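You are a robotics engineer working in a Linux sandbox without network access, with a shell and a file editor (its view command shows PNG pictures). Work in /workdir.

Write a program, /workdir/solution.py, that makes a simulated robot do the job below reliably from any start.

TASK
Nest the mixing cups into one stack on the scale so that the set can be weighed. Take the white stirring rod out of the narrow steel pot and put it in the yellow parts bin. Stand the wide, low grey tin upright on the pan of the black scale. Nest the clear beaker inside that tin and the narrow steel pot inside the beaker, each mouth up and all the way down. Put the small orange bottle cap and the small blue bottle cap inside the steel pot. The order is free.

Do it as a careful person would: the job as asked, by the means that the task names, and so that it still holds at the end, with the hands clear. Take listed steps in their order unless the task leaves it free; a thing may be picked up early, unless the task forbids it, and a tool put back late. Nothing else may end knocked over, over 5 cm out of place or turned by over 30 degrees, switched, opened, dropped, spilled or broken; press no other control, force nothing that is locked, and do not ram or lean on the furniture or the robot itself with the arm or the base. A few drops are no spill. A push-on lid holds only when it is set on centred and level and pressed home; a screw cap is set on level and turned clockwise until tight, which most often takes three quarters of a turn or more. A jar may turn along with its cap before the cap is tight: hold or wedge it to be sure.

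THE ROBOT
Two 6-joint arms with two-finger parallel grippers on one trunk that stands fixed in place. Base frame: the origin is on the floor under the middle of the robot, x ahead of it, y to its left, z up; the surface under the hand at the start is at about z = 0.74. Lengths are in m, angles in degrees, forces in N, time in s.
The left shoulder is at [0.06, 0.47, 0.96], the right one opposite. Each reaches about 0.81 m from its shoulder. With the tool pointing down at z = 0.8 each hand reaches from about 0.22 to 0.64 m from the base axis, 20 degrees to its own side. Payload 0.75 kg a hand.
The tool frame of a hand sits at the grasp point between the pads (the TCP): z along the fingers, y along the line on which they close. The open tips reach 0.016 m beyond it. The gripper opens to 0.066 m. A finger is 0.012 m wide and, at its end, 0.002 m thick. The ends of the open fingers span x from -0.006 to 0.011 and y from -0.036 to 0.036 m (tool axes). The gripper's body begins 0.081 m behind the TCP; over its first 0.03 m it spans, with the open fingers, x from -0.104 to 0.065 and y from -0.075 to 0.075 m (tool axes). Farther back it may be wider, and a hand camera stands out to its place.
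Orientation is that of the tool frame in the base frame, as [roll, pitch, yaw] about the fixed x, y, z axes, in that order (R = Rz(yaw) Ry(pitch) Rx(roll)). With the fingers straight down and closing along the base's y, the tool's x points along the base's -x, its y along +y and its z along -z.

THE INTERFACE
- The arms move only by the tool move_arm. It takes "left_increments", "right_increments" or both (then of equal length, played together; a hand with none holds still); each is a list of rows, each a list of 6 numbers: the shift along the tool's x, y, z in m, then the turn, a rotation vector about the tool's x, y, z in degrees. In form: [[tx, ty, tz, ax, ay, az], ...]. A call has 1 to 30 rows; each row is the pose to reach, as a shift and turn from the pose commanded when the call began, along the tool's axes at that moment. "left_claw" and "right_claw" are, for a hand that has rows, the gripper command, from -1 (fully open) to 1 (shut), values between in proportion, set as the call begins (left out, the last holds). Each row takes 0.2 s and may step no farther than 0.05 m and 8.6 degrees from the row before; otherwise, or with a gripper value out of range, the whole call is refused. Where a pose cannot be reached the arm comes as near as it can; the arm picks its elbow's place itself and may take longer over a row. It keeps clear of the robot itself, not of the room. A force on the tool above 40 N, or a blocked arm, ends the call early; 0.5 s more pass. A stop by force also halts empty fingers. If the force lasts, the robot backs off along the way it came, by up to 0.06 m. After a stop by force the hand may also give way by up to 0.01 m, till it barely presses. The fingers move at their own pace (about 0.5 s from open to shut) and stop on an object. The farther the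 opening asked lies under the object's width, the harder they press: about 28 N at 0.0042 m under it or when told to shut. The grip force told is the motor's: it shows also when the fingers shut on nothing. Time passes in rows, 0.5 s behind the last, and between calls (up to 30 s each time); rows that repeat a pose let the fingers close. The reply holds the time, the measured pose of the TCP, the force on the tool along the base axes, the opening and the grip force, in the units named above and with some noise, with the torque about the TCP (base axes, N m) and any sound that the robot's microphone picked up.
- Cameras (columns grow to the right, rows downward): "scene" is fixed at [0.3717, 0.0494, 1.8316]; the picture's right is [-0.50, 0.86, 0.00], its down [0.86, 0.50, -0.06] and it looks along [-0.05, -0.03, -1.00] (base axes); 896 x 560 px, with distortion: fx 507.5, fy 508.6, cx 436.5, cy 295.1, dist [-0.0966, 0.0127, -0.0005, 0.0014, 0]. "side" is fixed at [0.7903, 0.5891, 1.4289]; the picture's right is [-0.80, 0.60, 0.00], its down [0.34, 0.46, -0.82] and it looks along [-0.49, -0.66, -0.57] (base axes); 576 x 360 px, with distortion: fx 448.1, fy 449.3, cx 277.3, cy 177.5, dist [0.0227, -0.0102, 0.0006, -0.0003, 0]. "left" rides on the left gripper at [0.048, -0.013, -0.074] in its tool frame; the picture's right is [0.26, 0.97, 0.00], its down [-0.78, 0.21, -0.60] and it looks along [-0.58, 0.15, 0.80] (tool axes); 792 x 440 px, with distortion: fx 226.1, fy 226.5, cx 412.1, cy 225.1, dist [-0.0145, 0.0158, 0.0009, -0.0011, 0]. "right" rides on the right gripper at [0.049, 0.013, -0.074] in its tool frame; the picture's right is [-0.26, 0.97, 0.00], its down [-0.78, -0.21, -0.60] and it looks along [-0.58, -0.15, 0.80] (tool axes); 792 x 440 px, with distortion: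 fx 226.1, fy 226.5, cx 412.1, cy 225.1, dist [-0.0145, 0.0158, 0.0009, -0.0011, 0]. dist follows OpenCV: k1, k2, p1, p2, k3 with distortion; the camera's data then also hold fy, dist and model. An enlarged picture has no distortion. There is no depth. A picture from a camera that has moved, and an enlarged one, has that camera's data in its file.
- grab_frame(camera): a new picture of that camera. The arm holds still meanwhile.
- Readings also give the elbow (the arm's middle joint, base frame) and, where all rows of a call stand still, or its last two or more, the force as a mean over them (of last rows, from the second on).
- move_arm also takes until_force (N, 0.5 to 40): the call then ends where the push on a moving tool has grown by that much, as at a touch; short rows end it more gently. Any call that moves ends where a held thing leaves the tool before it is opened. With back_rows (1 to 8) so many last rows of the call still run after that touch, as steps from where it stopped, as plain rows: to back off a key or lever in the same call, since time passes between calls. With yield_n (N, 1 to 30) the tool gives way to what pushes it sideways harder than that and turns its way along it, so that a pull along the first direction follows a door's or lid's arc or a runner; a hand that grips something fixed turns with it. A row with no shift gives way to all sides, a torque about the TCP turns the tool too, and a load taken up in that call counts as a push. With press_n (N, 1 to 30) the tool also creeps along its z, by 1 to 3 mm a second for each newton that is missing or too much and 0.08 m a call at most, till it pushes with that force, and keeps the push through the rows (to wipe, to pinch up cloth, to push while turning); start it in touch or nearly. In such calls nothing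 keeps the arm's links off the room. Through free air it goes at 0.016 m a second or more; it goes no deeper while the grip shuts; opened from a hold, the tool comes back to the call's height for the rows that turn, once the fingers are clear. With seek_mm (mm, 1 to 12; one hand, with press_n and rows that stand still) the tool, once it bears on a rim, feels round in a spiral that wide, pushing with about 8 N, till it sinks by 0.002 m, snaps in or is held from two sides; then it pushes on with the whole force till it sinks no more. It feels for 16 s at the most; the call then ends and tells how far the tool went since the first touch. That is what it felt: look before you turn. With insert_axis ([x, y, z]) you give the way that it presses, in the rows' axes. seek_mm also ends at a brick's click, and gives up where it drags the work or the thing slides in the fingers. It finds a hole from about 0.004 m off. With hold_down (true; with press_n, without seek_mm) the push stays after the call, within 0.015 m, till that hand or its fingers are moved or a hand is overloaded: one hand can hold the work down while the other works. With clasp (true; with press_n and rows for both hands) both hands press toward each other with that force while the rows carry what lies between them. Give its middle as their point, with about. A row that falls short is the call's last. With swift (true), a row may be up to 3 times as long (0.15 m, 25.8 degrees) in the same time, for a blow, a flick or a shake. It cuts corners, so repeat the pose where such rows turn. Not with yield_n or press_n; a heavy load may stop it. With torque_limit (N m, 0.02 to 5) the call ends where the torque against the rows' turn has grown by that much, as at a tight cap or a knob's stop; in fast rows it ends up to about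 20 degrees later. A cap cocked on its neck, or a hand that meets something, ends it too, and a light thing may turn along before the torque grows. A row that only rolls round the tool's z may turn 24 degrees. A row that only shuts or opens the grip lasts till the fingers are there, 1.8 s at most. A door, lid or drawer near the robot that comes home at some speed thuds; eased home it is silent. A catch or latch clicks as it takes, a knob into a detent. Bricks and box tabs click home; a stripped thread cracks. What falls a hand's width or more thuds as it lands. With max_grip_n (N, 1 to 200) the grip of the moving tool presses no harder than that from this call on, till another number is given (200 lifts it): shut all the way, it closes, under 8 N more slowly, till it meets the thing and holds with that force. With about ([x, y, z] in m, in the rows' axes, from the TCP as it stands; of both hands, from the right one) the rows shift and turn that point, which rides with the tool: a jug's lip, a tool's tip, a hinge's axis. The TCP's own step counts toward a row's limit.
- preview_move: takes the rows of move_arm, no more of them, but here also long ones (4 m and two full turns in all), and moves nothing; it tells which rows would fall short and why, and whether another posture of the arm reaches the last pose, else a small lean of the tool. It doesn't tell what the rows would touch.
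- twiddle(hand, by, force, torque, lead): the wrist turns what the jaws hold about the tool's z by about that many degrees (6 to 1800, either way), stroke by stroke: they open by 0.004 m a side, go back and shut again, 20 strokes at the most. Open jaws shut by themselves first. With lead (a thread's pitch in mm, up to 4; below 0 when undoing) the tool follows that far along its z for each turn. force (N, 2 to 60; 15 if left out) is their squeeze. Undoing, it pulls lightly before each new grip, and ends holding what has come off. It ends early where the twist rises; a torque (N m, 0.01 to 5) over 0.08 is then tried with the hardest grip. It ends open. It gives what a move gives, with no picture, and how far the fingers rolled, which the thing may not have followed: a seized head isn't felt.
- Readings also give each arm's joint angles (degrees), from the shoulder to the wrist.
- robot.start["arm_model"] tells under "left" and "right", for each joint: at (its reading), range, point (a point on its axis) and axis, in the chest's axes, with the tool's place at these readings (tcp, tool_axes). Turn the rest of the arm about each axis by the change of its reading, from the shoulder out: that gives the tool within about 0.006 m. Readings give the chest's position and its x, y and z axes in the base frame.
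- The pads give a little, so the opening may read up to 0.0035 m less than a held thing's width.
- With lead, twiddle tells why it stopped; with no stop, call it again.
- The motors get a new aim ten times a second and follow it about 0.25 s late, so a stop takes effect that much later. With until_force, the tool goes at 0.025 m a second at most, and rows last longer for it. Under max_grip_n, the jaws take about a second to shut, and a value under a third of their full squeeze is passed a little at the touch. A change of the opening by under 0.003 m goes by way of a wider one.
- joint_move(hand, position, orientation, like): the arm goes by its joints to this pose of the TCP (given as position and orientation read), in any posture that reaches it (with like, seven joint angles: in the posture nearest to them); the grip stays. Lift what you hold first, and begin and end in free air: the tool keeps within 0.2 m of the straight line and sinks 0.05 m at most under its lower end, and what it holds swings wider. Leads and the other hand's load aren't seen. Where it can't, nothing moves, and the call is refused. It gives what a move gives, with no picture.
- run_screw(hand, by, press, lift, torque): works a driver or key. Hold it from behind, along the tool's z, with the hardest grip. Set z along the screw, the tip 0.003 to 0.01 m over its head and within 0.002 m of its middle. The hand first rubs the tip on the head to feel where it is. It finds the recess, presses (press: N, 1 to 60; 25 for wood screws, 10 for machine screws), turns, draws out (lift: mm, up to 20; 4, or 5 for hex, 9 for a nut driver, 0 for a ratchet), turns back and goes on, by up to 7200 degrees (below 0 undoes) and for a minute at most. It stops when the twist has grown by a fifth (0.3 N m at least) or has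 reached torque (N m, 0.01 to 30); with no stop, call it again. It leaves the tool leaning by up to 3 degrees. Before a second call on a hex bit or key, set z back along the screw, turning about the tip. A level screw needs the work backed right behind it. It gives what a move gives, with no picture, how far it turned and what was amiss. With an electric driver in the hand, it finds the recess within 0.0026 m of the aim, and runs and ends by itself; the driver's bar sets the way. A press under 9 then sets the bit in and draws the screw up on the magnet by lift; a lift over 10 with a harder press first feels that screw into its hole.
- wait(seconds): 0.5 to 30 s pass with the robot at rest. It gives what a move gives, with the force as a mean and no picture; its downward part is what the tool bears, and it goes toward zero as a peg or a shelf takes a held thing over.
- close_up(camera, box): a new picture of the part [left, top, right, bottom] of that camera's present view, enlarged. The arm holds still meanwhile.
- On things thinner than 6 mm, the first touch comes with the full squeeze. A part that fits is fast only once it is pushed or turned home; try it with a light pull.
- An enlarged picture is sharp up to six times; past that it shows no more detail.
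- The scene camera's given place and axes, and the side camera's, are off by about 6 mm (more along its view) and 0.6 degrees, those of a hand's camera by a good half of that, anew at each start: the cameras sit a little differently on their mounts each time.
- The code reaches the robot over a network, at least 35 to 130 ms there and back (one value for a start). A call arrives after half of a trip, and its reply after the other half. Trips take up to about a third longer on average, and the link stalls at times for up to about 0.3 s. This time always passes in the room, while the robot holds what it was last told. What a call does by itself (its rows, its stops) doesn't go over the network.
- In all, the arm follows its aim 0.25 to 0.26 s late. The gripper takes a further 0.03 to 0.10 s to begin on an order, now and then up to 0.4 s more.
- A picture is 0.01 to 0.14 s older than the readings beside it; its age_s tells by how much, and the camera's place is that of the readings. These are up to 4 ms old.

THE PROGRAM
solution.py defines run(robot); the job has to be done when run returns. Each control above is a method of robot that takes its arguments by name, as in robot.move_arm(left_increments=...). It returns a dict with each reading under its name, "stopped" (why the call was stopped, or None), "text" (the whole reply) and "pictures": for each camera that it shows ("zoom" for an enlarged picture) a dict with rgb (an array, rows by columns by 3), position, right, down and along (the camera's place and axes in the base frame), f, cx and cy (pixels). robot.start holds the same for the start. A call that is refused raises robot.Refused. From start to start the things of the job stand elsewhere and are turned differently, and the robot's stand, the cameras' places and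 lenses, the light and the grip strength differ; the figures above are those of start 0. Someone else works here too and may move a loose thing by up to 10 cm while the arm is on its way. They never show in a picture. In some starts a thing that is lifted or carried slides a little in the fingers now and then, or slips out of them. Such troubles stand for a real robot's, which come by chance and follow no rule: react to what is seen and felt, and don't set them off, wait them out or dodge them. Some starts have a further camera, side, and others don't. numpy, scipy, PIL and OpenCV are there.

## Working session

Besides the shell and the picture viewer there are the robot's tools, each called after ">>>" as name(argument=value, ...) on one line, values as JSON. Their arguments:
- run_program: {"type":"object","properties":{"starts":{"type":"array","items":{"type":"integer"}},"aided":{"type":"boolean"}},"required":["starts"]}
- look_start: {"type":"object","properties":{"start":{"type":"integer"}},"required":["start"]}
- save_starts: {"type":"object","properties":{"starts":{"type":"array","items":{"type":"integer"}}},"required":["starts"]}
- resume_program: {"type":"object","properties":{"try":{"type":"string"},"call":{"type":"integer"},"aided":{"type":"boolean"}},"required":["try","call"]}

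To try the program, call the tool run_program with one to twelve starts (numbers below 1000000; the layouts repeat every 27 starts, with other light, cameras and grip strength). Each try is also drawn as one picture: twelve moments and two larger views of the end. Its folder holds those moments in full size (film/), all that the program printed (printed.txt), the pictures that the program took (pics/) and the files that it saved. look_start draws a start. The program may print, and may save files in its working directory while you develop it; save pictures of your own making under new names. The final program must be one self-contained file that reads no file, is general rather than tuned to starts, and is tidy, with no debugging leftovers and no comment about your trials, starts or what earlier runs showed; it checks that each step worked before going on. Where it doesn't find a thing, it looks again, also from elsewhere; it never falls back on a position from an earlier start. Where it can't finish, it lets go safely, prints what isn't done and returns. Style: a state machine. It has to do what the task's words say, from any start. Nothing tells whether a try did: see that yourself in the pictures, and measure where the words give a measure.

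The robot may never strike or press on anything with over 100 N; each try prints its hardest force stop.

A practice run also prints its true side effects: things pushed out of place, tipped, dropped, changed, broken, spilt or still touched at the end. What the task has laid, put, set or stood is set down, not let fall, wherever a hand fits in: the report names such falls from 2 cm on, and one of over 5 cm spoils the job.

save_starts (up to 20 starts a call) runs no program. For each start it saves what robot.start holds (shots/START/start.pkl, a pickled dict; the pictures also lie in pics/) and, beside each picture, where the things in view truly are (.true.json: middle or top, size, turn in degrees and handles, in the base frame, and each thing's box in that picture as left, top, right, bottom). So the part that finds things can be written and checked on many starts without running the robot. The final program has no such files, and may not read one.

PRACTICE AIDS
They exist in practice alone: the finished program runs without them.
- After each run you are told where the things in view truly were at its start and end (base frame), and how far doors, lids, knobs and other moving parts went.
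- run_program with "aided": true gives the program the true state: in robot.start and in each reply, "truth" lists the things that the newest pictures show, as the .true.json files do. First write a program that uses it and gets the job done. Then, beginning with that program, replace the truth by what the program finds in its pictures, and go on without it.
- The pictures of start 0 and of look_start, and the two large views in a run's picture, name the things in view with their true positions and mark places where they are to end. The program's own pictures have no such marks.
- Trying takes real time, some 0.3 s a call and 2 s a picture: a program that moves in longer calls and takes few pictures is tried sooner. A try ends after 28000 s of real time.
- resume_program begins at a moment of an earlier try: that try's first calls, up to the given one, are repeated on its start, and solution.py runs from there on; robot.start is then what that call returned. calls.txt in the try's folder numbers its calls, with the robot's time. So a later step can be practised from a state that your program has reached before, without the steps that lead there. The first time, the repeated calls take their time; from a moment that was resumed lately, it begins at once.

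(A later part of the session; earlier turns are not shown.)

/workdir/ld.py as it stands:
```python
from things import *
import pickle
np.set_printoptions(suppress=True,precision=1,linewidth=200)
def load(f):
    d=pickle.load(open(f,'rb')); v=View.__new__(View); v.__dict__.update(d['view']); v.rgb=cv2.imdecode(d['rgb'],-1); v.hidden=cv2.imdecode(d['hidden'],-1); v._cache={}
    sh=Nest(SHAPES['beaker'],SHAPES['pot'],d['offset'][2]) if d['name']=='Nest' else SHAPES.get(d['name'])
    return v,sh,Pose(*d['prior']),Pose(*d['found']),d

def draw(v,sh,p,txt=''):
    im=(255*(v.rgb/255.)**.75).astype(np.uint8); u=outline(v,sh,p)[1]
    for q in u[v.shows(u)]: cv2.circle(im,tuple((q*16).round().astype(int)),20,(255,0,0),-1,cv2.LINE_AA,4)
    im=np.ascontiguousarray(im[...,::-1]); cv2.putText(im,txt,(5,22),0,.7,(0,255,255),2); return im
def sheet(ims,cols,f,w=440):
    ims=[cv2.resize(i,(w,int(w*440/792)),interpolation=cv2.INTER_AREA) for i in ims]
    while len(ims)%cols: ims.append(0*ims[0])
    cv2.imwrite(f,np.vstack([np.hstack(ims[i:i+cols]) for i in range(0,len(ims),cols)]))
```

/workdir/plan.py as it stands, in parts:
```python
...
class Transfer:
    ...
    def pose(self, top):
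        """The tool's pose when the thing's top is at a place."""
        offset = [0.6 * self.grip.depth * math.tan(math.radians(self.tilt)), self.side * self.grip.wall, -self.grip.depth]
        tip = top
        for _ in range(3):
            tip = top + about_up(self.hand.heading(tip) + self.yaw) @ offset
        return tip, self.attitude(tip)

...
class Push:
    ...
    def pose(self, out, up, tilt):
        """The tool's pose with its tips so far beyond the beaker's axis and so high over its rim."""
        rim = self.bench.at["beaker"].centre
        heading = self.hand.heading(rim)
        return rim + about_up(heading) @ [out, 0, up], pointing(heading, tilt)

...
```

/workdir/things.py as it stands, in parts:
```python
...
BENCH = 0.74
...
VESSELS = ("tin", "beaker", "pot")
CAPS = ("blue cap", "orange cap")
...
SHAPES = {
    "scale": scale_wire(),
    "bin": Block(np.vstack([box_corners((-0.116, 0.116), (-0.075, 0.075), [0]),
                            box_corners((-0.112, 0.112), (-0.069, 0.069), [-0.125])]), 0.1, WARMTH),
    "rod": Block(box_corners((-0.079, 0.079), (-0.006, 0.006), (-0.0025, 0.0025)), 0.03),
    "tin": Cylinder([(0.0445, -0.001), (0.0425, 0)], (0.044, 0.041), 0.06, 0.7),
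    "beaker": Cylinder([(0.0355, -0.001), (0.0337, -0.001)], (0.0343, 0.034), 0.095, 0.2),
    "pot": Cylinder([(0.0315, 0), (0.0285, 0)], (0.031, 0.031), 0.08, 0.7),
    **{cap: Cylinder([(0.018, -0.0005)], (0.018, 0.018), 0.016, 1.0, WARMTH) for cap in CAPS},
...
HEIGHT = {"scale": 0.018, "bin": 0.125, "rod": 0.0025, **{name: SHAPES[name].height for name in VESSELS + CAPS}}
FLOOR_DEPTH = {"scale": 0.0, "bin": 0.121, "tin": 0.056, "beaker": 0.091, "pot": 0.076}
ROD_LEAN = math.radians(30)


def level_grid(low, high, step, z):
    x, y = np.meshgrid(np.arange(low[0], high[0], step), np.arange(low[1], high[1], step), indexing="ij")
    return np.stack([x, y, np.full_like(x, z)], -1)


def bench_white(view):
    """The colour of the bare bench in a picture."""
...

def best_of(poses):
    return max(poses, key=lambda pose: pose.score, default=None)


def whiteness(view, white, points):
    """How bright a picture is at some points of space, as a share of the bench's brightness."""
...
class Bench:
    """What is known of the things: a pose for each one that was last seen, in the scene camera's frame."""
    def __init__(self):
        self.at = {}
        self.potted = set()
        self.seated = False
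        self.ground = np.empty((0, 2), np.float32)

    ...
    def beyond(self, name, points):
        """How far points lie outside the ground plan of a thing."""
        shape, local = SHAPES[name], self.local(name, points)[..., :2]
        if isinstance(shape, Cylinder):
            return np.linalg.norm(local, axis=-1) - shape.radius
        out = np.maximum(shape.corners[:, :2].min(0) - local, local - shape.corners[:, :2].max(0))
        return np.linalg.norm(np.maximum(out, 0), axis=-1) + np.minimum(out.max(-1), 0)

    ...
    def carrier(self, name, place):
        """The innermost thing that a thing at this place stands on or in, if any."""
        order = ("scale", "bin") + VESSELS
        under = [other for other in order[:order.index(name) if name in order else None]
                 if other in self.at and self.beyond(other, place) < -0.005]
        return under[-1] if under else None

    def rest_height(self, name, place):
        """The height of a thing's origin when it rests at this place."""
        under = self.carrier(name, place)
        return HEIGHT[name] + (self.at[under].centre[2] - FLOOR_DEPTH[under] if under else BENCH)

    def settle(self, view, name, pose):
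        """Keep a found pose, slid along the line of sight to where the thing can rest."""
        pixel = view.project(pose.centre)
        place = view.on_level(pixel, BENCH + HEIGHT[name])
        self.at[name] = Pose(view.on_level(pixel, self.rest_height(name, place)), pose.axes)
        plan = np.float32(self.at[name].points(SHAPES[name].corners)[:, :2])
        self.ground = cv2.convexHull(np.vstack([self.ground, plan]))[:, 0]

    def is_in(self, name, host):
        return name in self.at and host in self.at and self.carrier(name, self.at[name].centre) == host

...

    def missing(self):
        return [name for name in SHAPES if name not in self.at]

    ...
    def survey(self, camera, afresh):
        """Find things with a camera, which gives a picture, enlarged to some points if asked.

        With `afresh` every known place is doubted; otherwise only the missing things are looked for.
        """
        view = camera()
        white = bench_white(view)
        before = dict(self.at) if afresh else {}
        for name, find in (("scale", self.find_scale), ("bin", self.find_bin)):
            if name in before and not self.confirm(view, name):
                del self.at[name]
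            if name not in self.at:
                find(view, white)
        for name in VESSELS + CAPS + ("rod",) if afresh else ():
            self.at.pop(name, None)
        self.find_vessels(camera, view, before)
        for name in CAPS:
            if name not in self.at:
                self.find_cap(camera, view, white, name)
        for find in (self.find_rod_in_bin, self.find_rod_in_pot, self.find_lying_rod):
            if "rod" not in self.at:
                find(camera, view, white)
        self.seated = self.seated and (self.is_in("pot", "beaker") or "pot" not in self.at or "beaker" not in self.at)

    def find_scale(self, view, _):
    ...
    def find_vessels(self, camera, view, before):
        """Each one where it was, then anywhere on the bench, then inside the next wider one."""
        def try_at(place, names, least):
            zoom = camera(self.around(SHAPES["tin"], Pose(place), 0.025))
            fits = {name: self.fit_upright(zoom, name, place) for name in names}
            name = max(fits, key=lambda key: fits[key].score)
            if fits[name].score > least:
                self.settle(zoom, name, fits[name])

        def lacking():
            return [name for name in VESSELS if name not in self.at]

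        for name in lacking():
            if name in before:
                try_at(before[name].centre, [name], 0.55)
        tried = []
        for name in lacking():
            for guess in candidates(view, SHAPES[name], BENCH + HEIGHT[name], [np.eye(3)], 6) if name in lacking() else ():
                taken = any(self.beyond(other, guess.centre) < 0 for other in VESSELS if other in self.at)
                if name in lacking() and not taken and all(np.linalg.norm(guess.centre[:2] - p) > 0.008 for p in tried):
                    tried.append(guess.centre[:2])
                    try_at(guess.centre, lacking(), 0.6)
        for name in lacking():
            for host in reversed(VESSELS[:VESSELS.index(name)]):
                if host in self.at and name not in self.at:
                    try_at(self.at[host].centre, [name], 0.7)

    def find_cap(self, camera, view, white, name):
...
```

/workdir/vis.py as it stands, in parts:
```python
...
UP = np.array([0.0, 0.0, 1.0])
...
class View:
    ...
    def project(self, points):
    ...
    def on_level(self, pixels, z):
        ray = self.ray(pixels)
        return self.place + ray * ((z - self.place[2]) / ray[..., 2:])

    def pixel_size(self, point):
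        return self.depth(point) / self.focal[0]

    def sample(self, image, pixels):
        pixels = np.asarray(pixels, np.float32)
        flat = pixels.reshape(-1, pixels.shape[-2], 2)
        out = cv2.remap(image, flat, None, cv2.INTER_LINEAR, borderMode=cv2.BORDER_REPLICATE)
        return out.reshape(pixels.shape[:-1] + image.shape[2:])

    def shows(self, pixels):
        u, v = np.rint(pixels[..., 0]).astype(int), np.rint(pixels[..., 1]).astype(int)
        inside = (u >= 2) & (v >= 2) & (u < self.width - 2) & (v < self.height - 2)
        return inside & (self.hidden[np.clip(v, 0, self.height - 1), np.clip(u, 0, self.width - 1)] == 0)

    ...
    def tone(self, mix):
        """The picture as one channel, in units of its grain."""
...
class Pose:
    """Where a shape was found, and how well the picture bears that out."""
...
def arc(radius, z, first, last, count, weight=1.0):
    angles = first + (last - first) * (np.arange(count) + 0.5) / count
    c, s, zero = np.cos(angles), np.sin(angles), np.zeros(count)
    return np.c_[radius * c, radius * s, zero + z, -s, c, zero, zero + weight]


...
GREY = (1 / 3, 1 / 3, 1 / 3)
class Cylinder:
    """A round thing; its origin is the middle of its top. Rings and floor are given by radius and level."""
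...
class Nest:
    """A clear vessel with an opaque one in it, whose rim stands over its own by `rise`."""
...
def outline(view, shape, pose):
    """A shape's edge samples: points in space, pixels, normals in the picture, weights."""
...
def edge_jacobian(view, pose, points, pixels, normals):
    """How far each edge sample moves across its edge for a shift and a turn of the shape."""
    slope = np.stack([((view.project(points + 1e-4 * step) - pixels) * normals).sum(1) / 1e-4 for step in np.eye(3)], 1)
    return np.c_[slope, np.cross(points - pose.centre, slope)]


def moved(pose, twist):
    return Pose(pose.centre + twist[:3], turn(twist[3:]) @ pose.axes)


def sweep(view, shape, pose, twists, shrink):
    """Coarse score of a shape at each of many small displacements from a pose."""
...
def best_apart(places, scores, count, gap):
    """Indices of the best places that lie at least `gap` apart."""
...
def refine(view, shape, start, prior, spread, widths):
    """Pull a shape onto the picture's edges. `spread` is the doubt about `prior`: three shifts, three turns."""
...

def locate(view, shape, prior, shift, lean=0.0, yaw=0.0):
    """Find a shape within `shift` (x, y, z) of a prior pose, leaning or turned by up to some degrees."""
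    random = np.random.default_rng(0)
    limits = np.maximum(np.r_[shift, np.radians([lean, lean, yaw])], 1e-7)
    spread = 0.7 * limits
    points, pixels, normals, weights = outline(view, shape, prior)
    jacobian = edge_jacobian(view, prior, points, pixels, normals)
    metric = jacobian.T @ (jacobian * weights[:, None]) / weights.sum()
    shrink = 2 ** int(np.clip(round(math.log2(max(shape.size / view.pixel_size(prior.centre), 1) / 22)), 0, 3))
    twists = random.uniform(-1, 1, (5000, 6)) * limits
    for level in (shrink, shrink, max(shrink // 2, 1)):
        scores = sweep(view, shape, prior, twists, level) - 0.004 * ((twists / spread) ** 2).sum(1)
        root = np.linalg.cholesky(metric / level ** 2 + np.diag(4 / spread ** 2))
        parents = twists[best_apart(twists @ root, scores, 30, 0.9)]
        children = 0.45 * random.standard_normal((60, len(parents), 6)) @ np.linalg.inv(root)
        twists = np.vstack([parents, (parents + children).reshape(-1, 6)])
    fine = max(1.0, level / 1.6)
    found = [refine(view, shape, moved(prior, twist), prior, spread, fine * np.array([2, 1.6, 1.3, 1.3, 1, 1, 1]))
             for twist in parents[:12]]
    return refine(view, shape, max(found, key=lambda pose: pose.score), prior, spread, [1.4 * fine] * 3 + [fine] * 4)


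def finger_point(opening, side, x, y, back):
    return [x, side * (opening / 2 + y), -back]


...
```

View /workdir/v/a.jpg

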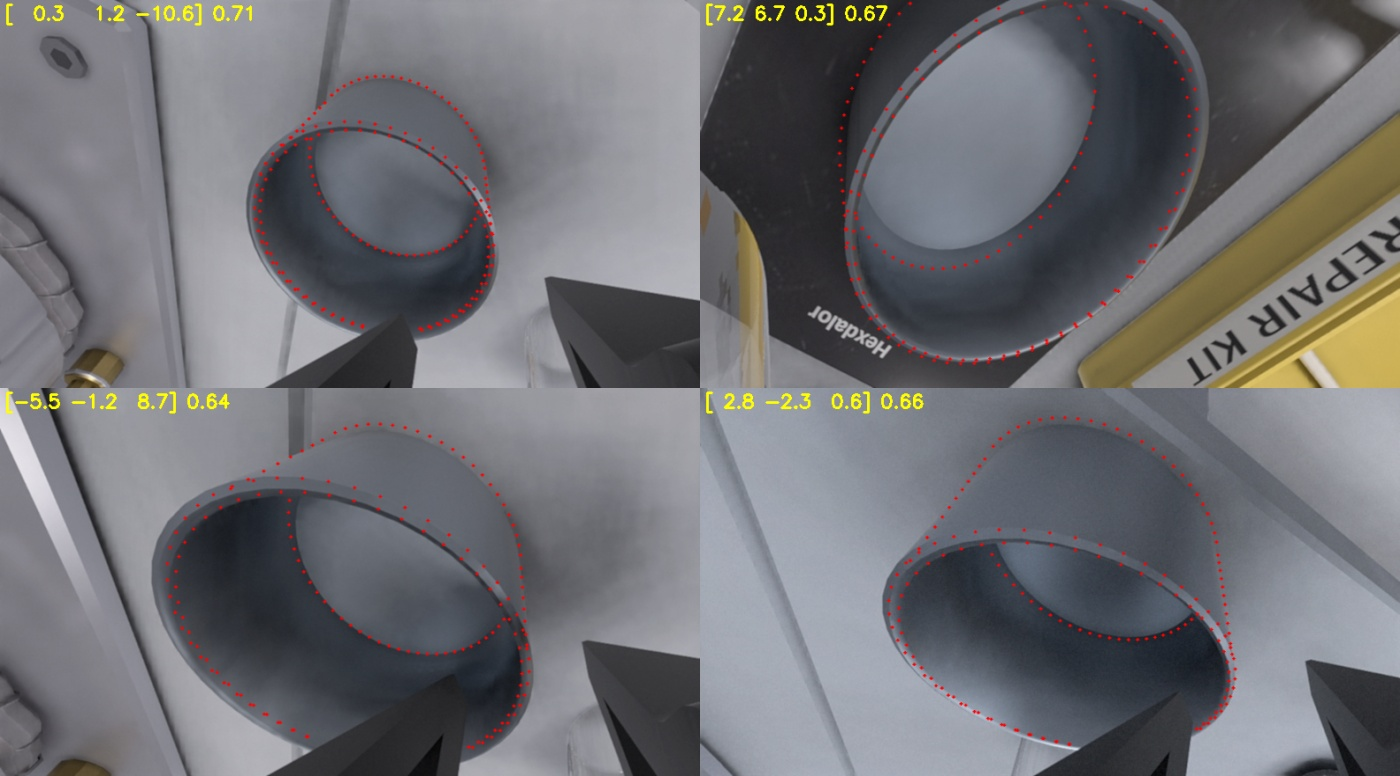

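```bash
cd /workdir; cat > t24.py <<'E'
from ld import *
fs=pickle.load(open('v/tinfs.pkl','rb'))
data=[]
def mk(p): return Cylinder([(p[0],p[1]),(p[2],p[3])],(p[4],p[5]),.06,.7,floor=(p[6],p[7]))
p=np.array([.045,-.001,.042,0,.0435,.041,.039,-.057])
for f in fs:
    v,sh,pr,fo,d=load(f)
    if fo.seen>.6:
        fo=locate(v,mk(p),fo,[.005,.005,.008],3); data.append([v,fo,f])
print(len(data))
def score(p,keep=False):
    s=mk(p); out=[]
    for e in data:
        fine=max(1,s.size/e[0].pixel_size(e[1].centre)/90)
        q=refine(e[0],s,e[1],e[1],np.r_[[.006]*3,.06,.06,1e-7],fine*np.array([1.6,1.2,1,1])); out.append(q.support)
        if keep: e[1]=q
    return np.mean(out)
best=score(p,True)
for step in (.001,.001,.0005,.0005):
    for k in (2,1,3,4,5,6,7):
        for sg in (1,-1):
            q=p.copy(); q[k]+=sg*step
            if q[0]-q[2]<.0019: continue
            s=score(q)
            if s>best+.001: p=q; best=score(p,True); break
    print(np.round(p*1000,1),'%.3f'%best,flush=True)
sheet([draw(e[0],mk(p),e[1],'%.2f'%e[1].support) for e in data[::6][:4]],2,'v/a.jpg',700)
E
time python t24.py
```

```text
0
[ 45.   -1.   42.    0.   43.5  41.   39.  -57. ] nan
[ 45.   -1.   42.    0.   43.5  41.   39.  -57. ] nan
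[ 45.   -1.   42.    0.   43.5  41.   39.  -57. ] nan
[ 45.   -1.   42.    0.   43.5  41.   39.  -57. ] nan
numpy/_core/fromnumeric.py:3860: RuntimeWarning: Mean of empty slice.
  return _methods._mean(a, axis=axis, dtype=dtype,
numpy/_core/_methods.py:144: RuntimeWarning: invalid value encountered in scalar divide
  ret = ret.dtype.type(ret / rcount)
Traceback (most recent call last):
  File "/workdir/t24.py", line 27, in <module>
    sheet([draw(e[0],mk(p),e[1],'%.2f'%e[1].support) for e in data[::6][:4]],2,'v/a.jpg',700)
    ~~~~~^^^^^^^^^^^^^^^^^^^^^^^^^^^^^^^^^^^^^^^^^^^^^^^^^^^^^^^^^^^^^^^^^^^^^^^^^^^^^^^^^^^^
  File "/workdir/ld.py", line 16, in sheet
    cv2.imwrite(f,np.vstack([np.hstack(ims[i:i+cols]) for i in range(0,len(ims),cols)]))
                  ~~~~~~~~~^^^^^^^^^^^^^^^^^^^^^^^^^^^^^^^^^^^^^^^^^^^^^^^^^^^^^^^^^^^^
ValueError: need at least one array to concatenate

real	0m0.951s
user	0m0.826s
sys	0m0.069s
```

View /workdir/v/a.jpg

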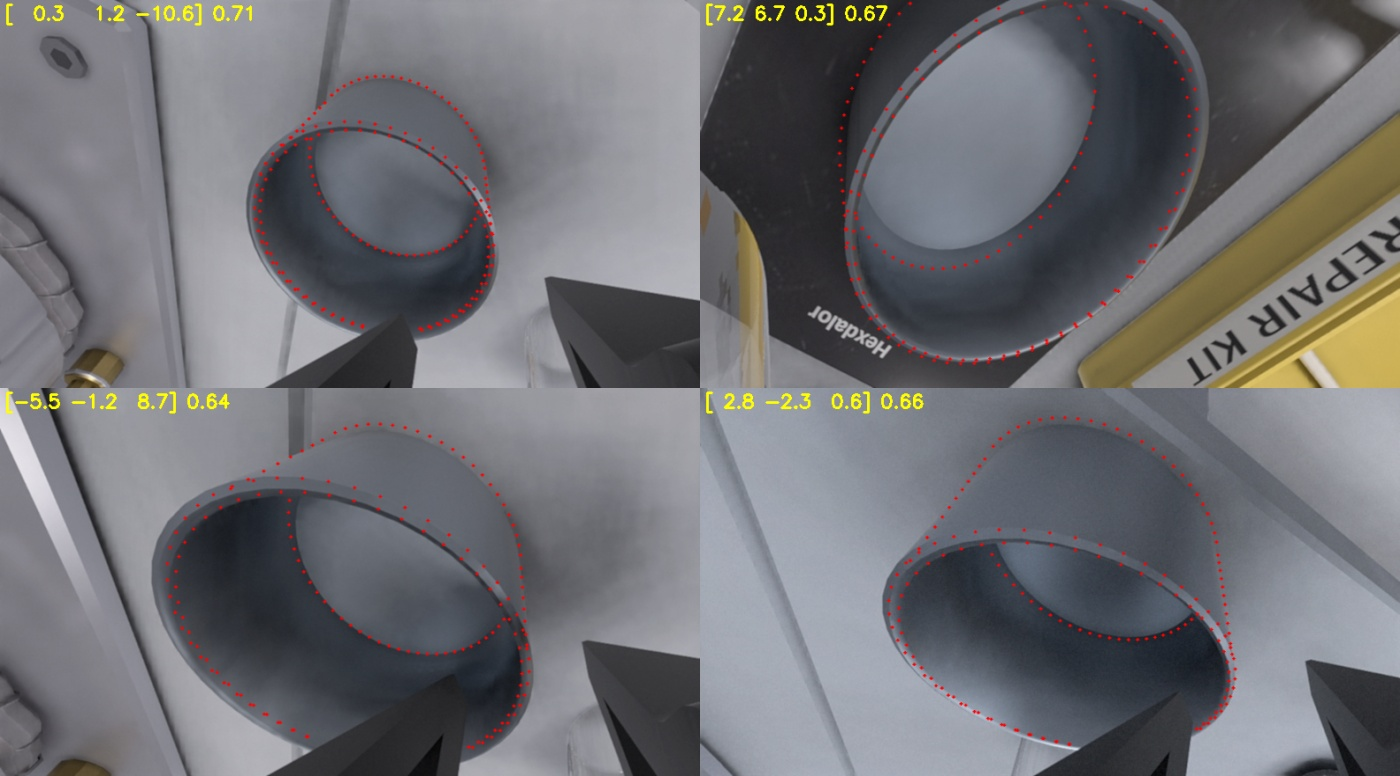

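```bash
cd /workdir; sed -i 's/    if fo.seen>.6:/    if v.shows(outline(v,sh,fo)[1]).mean()>.6:/' t24.py; time python t24.py
```

```text
25
[ 45.    0.   43.    1.   44.5  40.   38.  -58. ] 0.748
[ 45.    1.   43.    2.   45.5  40.   38.  -58. ] 0.775
[ 45.    1.5  43.    2.   46.   40.   38.  -58. ] 0.790
[ 45.    1.5  43.    2.   46.5  40.   38.  -57.5] 0.793
real	0m18.361s
user	0m16.116s
sys	0m0.703s
```

View /workdir/v/a.jpg

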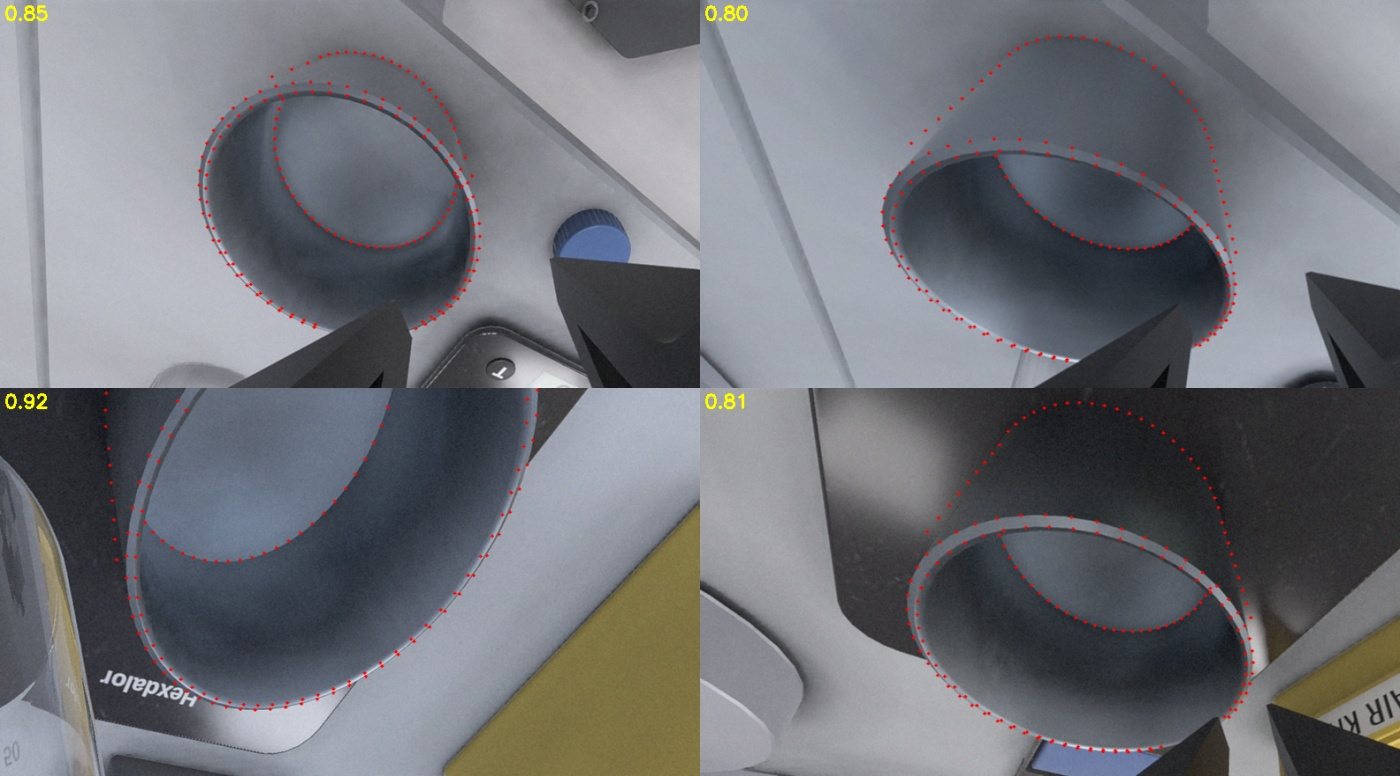

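```bash
cd /workdir; cat > t25.py <<'E'
from ld import *
import glob,re,sys
# absolute ring radii from first surveys (scene zooms), things held at their true height
for name,base in (('tin',[(.0445,-.0005),(.0425,0)]),('beaker',[(.0355,-.001),(.0337,-.001)]),('pot',[(.0315,0),(.0285,0)])):
    res={}
    for r in sorted(glob.glob('runs/029*')):
        ls=[re.match(r'\s+(L\d+) #\d+ fit_upright %s .* sup (\S+)'%name,l) for l in open(r+'/log.txt')]
        ls=[m for m in ls if m and float(m[2])>.7][1:2]
        for m in ls:
            v,sh,pr,fo,d=load(r+'/'+m[1]+'.pkl'); z=BENCH+HEIGHT[name]; p0=Pose(v.on_level(v.project(fo.centre),z))
            ring=arc(1,0,0,2*np.pi,90)[:,:3]; rs=np.arange(base[1][0]-.003,base[0][0]+.0031,.0005)
            t=v.tone(GREY); prof=np.array([np.abs(v.sample(t,v.project(p0.centre+ring*(x+.0002)))-v.sample(t,v.project(p0.centre+ring*(x-.0002)))).mean() for x in rs])
            res[r]=prof/prof.max()
    print(name); print(' '.join('%4.1f'%(x*1000) for x in rs)); print(' '.join('%4.2f'%x for x in np.mean(list(res.values()),0)))
E
python t25.py
cat > t24.py <<'E'
from ld import *
fs=pickle.load(open('v/tinfs.pkl','rb'))
data=[]
def mk(p): return Cylinder([(p[0],p[1]),(p[2],0)],(p[0]-.001,p[3]),.06,.7,floor=(p[4],p[5]))
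p=np.array([.044,-.0005,.042,.039,.037,-.057])
for f in fs:
    v,sh,pr,fo,d=load(f)
    if v.shows(outline(v,sh,fo)[1]).mean()>.6:
        fo=locate(v,mk(p),fo,[.005,.005,.008],3); data.append([v,fo,f])
def score(p,keep=False):
    s=mk(p); out=[]
    for e in data:
        fine=max(1,s.size/e[0].pixel_size(e[1].centre)/90)
        q=refine(e[0],s,e[1],e[1],np.r_[[.006]*3,.06,.06,1e-7],fine*np.array([1.6,1.2,1,1])); out.append(q.support)
        if keep: e[1]=q
    return np.mean(out)
for R in (.0435,.0445,.045):
  p=p*np.array([R/p[0],1,R/p[0],R/p[0],R/p[0],1]); score(p,True); best=score(p,True)
  for step in (.001,.0005,.0005):
    for k in (2,1,3,4,5):
        for sg in (1,-1):
            q=p.copy(); q[k]+=sg*step
            if q[0]-q[2]<.0019: continue
            s=score(q)
            if s>best+.001: p=q; best=score(p,True); break
  print(np.round(p*1000,1),'%.3f'%best,flush=True)
E
python t24.py
```

```text
tin
39.5 40.0 40.5 41.0 41.5 42.0 42.5 43.0 43.5 44.0 44.5 45.0 45.5 46.0 46.5 47.0 47.5
0.08 0.10 0.10 0.15 0.53 0.76 0.67 0.89 0.53 0.39 0.73 0.39 0.25 0.12 0.04 0.04 0.04
beaker
30.7 31.2 31.7 32.2 32.7 33.2 33.7 34.2 34.7 35.2 35.7 36.2 36.7 37.2 37.7 38.2
0.10 0.29 0.31 0.33 0.46 0.57 0.63 0.66 0.63 0.88 0.68 0.23 0.11 0.09 0.07 0.06
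pot
25.5 26.0 26.5 27.0 27.5 28.0 28.5 29.0 29.5 30.0 30.5 31.0 31.5 32.0 32.5 33.0 33.5 34.0 34.5
0.04 0.04 0.05 0.05 0.05 0.13 0.44 0.73 0.21 0.29 0.34 0.20 0.27 0.41 0.12 0.07 0.04 0.03 0.03
[ 43.5   0.   41.5  39.6  36.6 -57.5] 0.719
[ 44.5  -0.5  42.5  39.5  36.9 -57.5] 0.779
[ 45.   -0.5  43.   39.9  36.8 -57. ] 0.798
```

```bash
cd /workdir; cat > t26.py <<'E'
from ld import *
import glob,re
for name,p0,H,bw in (('pot',[.032,0,.029,0,.031,.031],.08,.7),('beaker',[.0355,-.001,.0337,-.001,.0343,.034],.095,.2)):
    fs=[]
    for r in sorted(glob.glob('runs/029*')):
        k=0
        for l in open(r+'/log.txt'):
            if l.startswith('PRESS'): break
            m=re.match(r'\s+(L\d+) #\d+ (sight|measure_load) %s .* sup (\S+) seen (\S+)'%name,l)
            if m and float(m[3])>.7 and float(m[4])>.5 and k<7: fs.append(r+'/'+m[1]+'.pkl'); k+=1
    data=[[x[0],x[3]] for x in map(load,fs)]
    def mk(p): return Cylinder([(p[0],p[1]),(p[2],p[3])],(p[4],p[5]),H,bw)
    def score(p,keep=False):
        s=mk(p); out=[]
        for e in data:
            fine=max(1,s.size/e[0].pixel_size(e[1].centre)/90)
            q=refine(e[0],s,e[1],e[1],np.r_[[.006]*3,.06,.06,1e-7],fine*np.array([1.6,1.2,1,1])); out.append(q.support)
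            if keep: e[1]=q
        return np.mean(out)
    sh=SHAPES[name]; print(name,len(data),'now %.3f'%score([*sh.rings[0],*sh.rings[1],*sh.radii]))
    p=np.array(p0); score(p,True); best=score(p,True)
    for step in (.001,.0005,.0005):
        for k in (2,1,4,5)+((3,) if name=='beaker' else ()):
            for sg in (1,-1):
                q=p.copy(); q[k]+=sg*step
                if q[0]-q[2]<.0015 or max(q[1],q[3])>0: continue
                s=score(q)
                if s>best+.001: p=q; best=score(p,True); break
        print(np.round(p*1000,1),'%.3f'%best,flush=True)
E
python t26.py
```

```text
pot 42 now 0.779
[32.  0. 29.  0. 32. 30.] 0.821
[32.   0.  29.   0.  32.  30.5] 0.837
[32.  0. 29.  0. 32. 30.] 0.840
beaker 28 now 0.740
[35.5 -1.  33.7 -1.  35.3 35. ] 0.753
[35.5 -0.5 33.7 -0.5 35.8 35.5] 0.764
[35.5 -0.5 33.7 -0.5 35.3 35.5] 0.769
```

```bash
cd /workdir; python - <<'E'
s=open('things.py').read()
def rep(a,b):
    global s
    assert s.count(a)==1,(s.count(a),a); s=s.replace(a,b)
rep('''    "tin": Cylinder([(0.0445, -0.001), (0.0425, 0)], (0.044, 0.041), 0.06, 0.7),
    "beaker": Cylinder([(0.0355, -0.001), (0.0337, -0.001)], (0.0343, 0.034), 0.095, 0.2),
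    "pot": Cylinder([(0.0315, 0), (0.0285, 0)], (0.031, 0.031), 0.08, 0.7),''',
'''    "tin": Cylinder([(0.045, -0.0005), (0.043, 0)], (0.044, 0.04), 0.06, 0.7, floor=(0.037, -0.057)),
    "beaker": Cylinder([(0.0355, -0.0005), (0.0337, -0.0005)], (0.0353, 0.0353), 0.095, 0.2),
    "pot": Cylinder([(0.032, 0), (0.029, 0)], (0.032, 0.03), 0.08, 0.7),''')
rep('''ROD_LEAN = math.radians(30)
''','''ROD_LEAN = math.radians(30)
# The tapered pot's rim over the beaker's: where it gets snug, and where it is all the way down.
SNUG_RISE, HOME_RISE = 0.02, HEIGHT["pot"] - FLOOR_DEPTH["beaker"]
STACKING = ("scale", "bin") + VESSELS + CAPS + ("rod",)


def nest(rise):
    return Nest(SHAPES["beaker"], SHAPES["pot"], rise)
''')
rep('''        self.seated = False
        self.ground''','''        self.rise, self.seated = SNUG_RISE, False
        self.ground''')
rep('''        order = ("scale", "bin") + VESSELS
        under = [other for other in order[:order.index(name) if name in order else None]
                 if other in self.at and self.beyond(other, place) < -0.005]
        return under[-1] if under else None
''','''        under = [other for other in STACKING[:STACKING.index(name)]
                 if other in FLOOR_DEPTH and other in self.at and self.beyond(other, place) < -0.005]
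        return under[-1] if under else None

    def with_contents(self, name):
        """A thing and all that it carries."""
        return [name] + [other for other in STACKING[STACKING.index(name) + 1:]
                         if other in self.at and self.beyond(name, self.at[other].centre) < -0.005]

    def relocate(self, name, top):
        shift = top - self.at[name].centre
        for other in self.with_contents(name):
            self.at[other] = Pose(self.at[other].centre + shift, self.at[other].axes)
''')
rep('''        under = self.carrier(name, place)
        return HEIGHT[name] +''','''        under = self.carrier(name, place)
        if (name, under) == ("pot", "beaker"):
            return self.at[under].centre[2] + self.rise
        return HEIGHT[name] +''')
rep('''    def missing(self):''','''    def is_nest(self, name):
        return name == "beaker" and self.is_in("pot", "beaker")

    def shape(self, name):
        return nest(self.rise) if self.is_nest(name) else SHAPES[name]

    def fit(self, view, name, shift, lean):
        """Find a thing near its known pose; of a pot that is not yet seated, measure the rise as well."""
        known = self.at[name]
        if not self.is_nest(name) or self.seated:
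            return locate(view, self.shape(name), known, shift, lean)
        fits = {rise: locate(view, nest(rise), known, shift, lean) for rise in np.arange(-0.008, 0.025, 0.007)}
        rise = max(fits, key=lambda key: fits[key].score)
        fits = {rise + step: locate(view, nest(rise + step), fits[rise], [0.002] * 3) for step in np.arange(-3, 4) * 0.0012}
        self.rise = max(fits, key=lambda key: fits[key].score)
        return fits[self.rise]

    def missing(self):''')
rep('''        self.seated = self.seated and (self.is_in("pot", "beaker") or "pot" not in self.at or "beaker" not in self.at)
''','''        if "pot" in self.at and "beaker" in self.at and not self.is_in("pot", "beaker"):
            self.rise, self.seated = SNUG_RISE, False
''')
rep('''        """Each one where it was, then anywhere on the bench, then inside the next wider one."""''',
    '''        """Each one where it was, then anywhere on the bench, then in or around one of the others."""''')
rep('''            for host in reversed(VESSELS[:VESSELS.index(name)]):
                if host in self.at and name not in self.at:
                    try_at(self.at[host].centre, [name], 0.7)
''','''            for other in reversed(VESSELS):
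                if other in self.at and name not in self.at:
                    try_at(self.at[other].centre, [name], 0.7)
        for name in VESSELS:
            if name in self.at:
                self.settle(view, name, self.at[name])
''')
open('things.py','w').write(s)
E
cat > t27.py <<'E'
from ld import *
import glob,re,time
ims=[]
for r,ls in (('54',(110,114)),('61',(105,109,117,133)),):
  for n in ls:
    v,sh,pr,fo,d=load('runs/029_start%s/L%03d.pkl'%(r,n))
    B=Bench(); B.at['beaker']=Pose(pr.centre+.039*UP); B.at['pot']=Pose(pr.centre+.05*UP); t=time.time()
    p=B.fit(v,'beaker',[.012,.012,.007],4)
    ims.append(draw(v,nest(B.rise),p,'%s %.2f rise %.1f'%((p.centre-B.at['beaker'].centre)*1000,p.support,B.rise*1000))); print(r,n,B.rise,time.time()-t)
sheet(ims,3,'v/a.jpg',480)
# scene zooms: tin with things inside, with the floor ring
for r in sorted(glob.glob('runs/029*')):
    o=[]
    for nm in ('tin','beaker','pot'):
        ls=[m for m in (re.match(r'\s+(L\d+) #\d+ fit_upright %s .* sup (\S+)'%nm,l) for l in open(r+'/log.txt')) if m]
        for m in (ls[2],ls[len(ls)//2]):
            v,sh,pr,fo,d=load(r+'/'+m[1]+'.pkl'); o.append('%s %s>%.2f'%(nm,m[2],locate(v,sh,pr,*d['args']).support))
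    print(' '.join(o))
E
python t27.py
```

```text
54 110 0.0188 6.101294279098511
54 114 0.006 5.8805763721466064
61 105 0.006 5.307123422622681
61 109 -0.0044 5.21021842956543
61 117 0.0024000000000000002 5.737892150878906
61 133 -0.008 7.055646181106567
tin 0.90>0.92 tin 0.88>0.85 beaker 0.94>0.92 beaker 0.26>0.28 pot 0.74>0.84 pot 0.23>0.16
tin 0.81>0.85 tin 0.81>0.75 beaker 0.41>0.41 beaker 0.90>0.89 pot 0.80>0.83 pot 0.82>0.86
tin 0.85>0.90 tin 0.84>0.78 beaker 0.91>0.88 beaker 0.91>0.91 pot 0.87>0.89 pot 0.87>0.89
tin 0.15>0.14 tin 0.80>0.82 beaker 0.92>0.91 beaker 0.91>0.91 pot 0.73>0.80 pot 0.26>0.22
tin 0.81>0.90 tin 0.66>0.75 beaker 0.90>0.87 beaker 0.91>0.90 pot 0.45>0.43 pot 0.29>0.39
tin 0.85>0.87 tin 0.20>0.18 beaker 0.91>0.87 beaker 0.91>0.90 pot 0.76>0.83 pot 0.74>0.85
```

View /workdir/v/a.jpg

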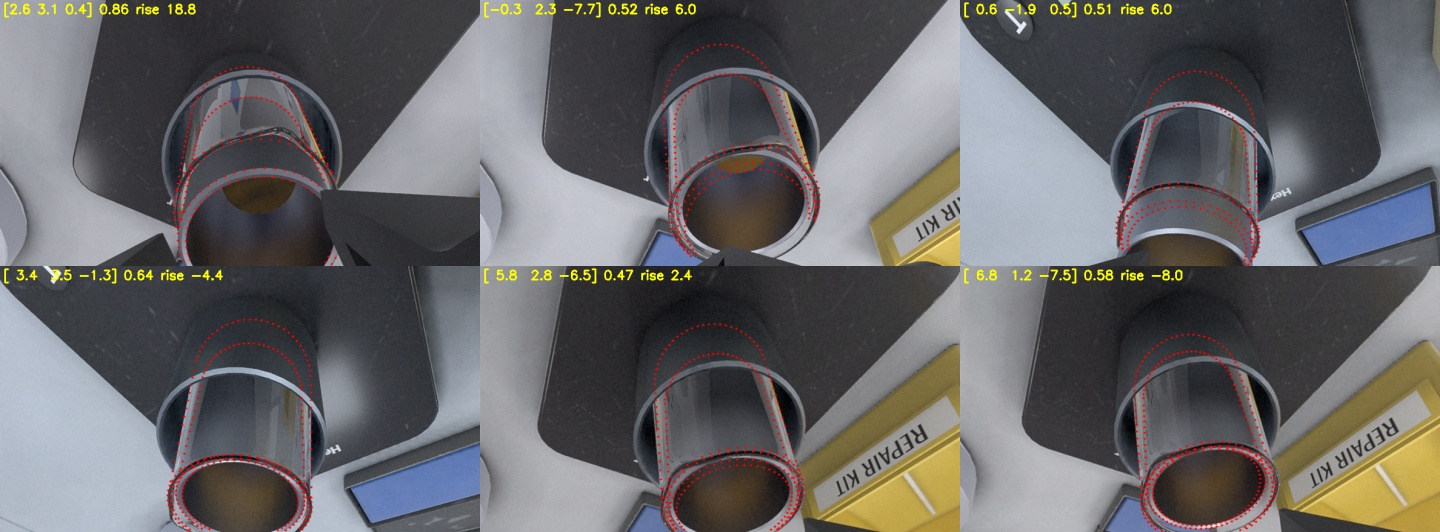

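```bash
cd /workdir; python - <<'E'
s=open('things.py').read()
a=s.index("        fits = {rise: locate(view, nest(rise)"); b=s.index("    def missing(self):")
s=s[:a]+'''        beaker = locate(view, SHAPES["beaker"], known, shift, lean)
        pot = locate(view, SHAPES["pot"], Pose(known.centre + 0.006 * UP), np.add(shift, [0, 0, 0.018]), lean)
        fits = [(polish(view, nest(rise), start, known, shift, lean), rise) for rise in np.arange(-0.013, 0.03, 0.001)
                for start in (beaker, Pose(pot.centre - rise * pot.axis, pot.axes))]
        found, self.rise = max(fits, key=lambda fit: fit[0].score)
        return found

'''+s[b:]
open('things.py','w').write(s)
s=open('vis.py').read()
a=s.index("def locate(view"); b=s.index("def finger_point")
s=s[:a]+'''def doubt(shift, lean, yaw):
    return 0.7 * np.maximum(np.r_[shift, np.radians([lean, lean, yaw])], 1e-7)


def coarseness(view, shape, pose):
    """By how much a picture may be made smaller with a shape still well drawn in it."""
    return 2 ** int(np.clip(round(math.log2(max(shape.size / view.pixel_size(pose.centre), 1) / 22)), 0, 3))


def polish(view, shape, start, prior, shift, lean=0.0, yaw=0.0):
    """Fit a shape from a start that is nearly right."""
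    fine = max(1.0, coarseness(view, shape, prior) / 3.2)
    return refine(view, shape, start, prior, doubt(shift, lean, yaw), fine * np.array([2, 1.6, 1.3, 1.3, 1, 1, 1]))


def locate(view, shape, prior, shift, lean=0.0, yaw=0.0):
    """Find a shape within `shift` (x, y, z) of a prior pose, leaning or turned by up to some degrees."""
    random, spread, shrink = np.random.default_rng(0), doubt(shift, lean, yaw), coarseness(view, shape, prior)
    points, pixels, normals, weights = outline(view, shape, prior)
    jacobian = edge_jacobian(view, prior, points, pixels, normals)
    metric = jacobian.T @ (jacobian * weights[:, None]) / weights.sum()
    twists = random.uniform(-1, 1, (5000, 6)) * spread / 0.7
    for level in (shrink, shrink, max(shrink // 2, 1)):
        scores = sweep(view, shape, prior, twists, level) - 0.004 * ((twists / spread) ** 2).sum(1)
        root = np.linalg.cholesky(metric / level ** 2 + np.diag(4 / spread ** 2))
        parents = twists[best_apart(twists @ root, scores, 30, 0.9)]
        children = 0.45 * random.standard_normal((60, len(parents), 6)) @ np.linalg.inv(root)
        twists = np.vstack([parents, (parents + children).reshape(-1, 6)])
    found = best_of(polish(view, shape, moved(prior, twist), prior, shift, lean, yaw) for twist in parents[:12])
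    return polish(view, shape, found, prior, shift, lean, yaw)


def best_of(poses):
    return max(poses, key=lambda pose: pose.score, default=None)


'''+s[b:]
open('vis.py','w').write(s)
s=open('things.py').read()
s=s.replace('''def best_of(poses):
    return max(poses, key=lambda pose: pose.score, default=None)


''','')
open('things.py','w').write(s)
E
sed -i '/^# scene zooms/,$d' t27.py; python t27.py
```

```text
54 110 0.020999999999999977 2.4747562408447266
54 114 0.003999999999999988 2.496387004852295
61 105 0.019999999999999976 2.024986743927002
61 109 -0.008000000000000004 2.1845543384552
61 117 0.016999999999999973 2.0192747116088867
61 133 -0.006000000000000005 2.2002220153808594
```

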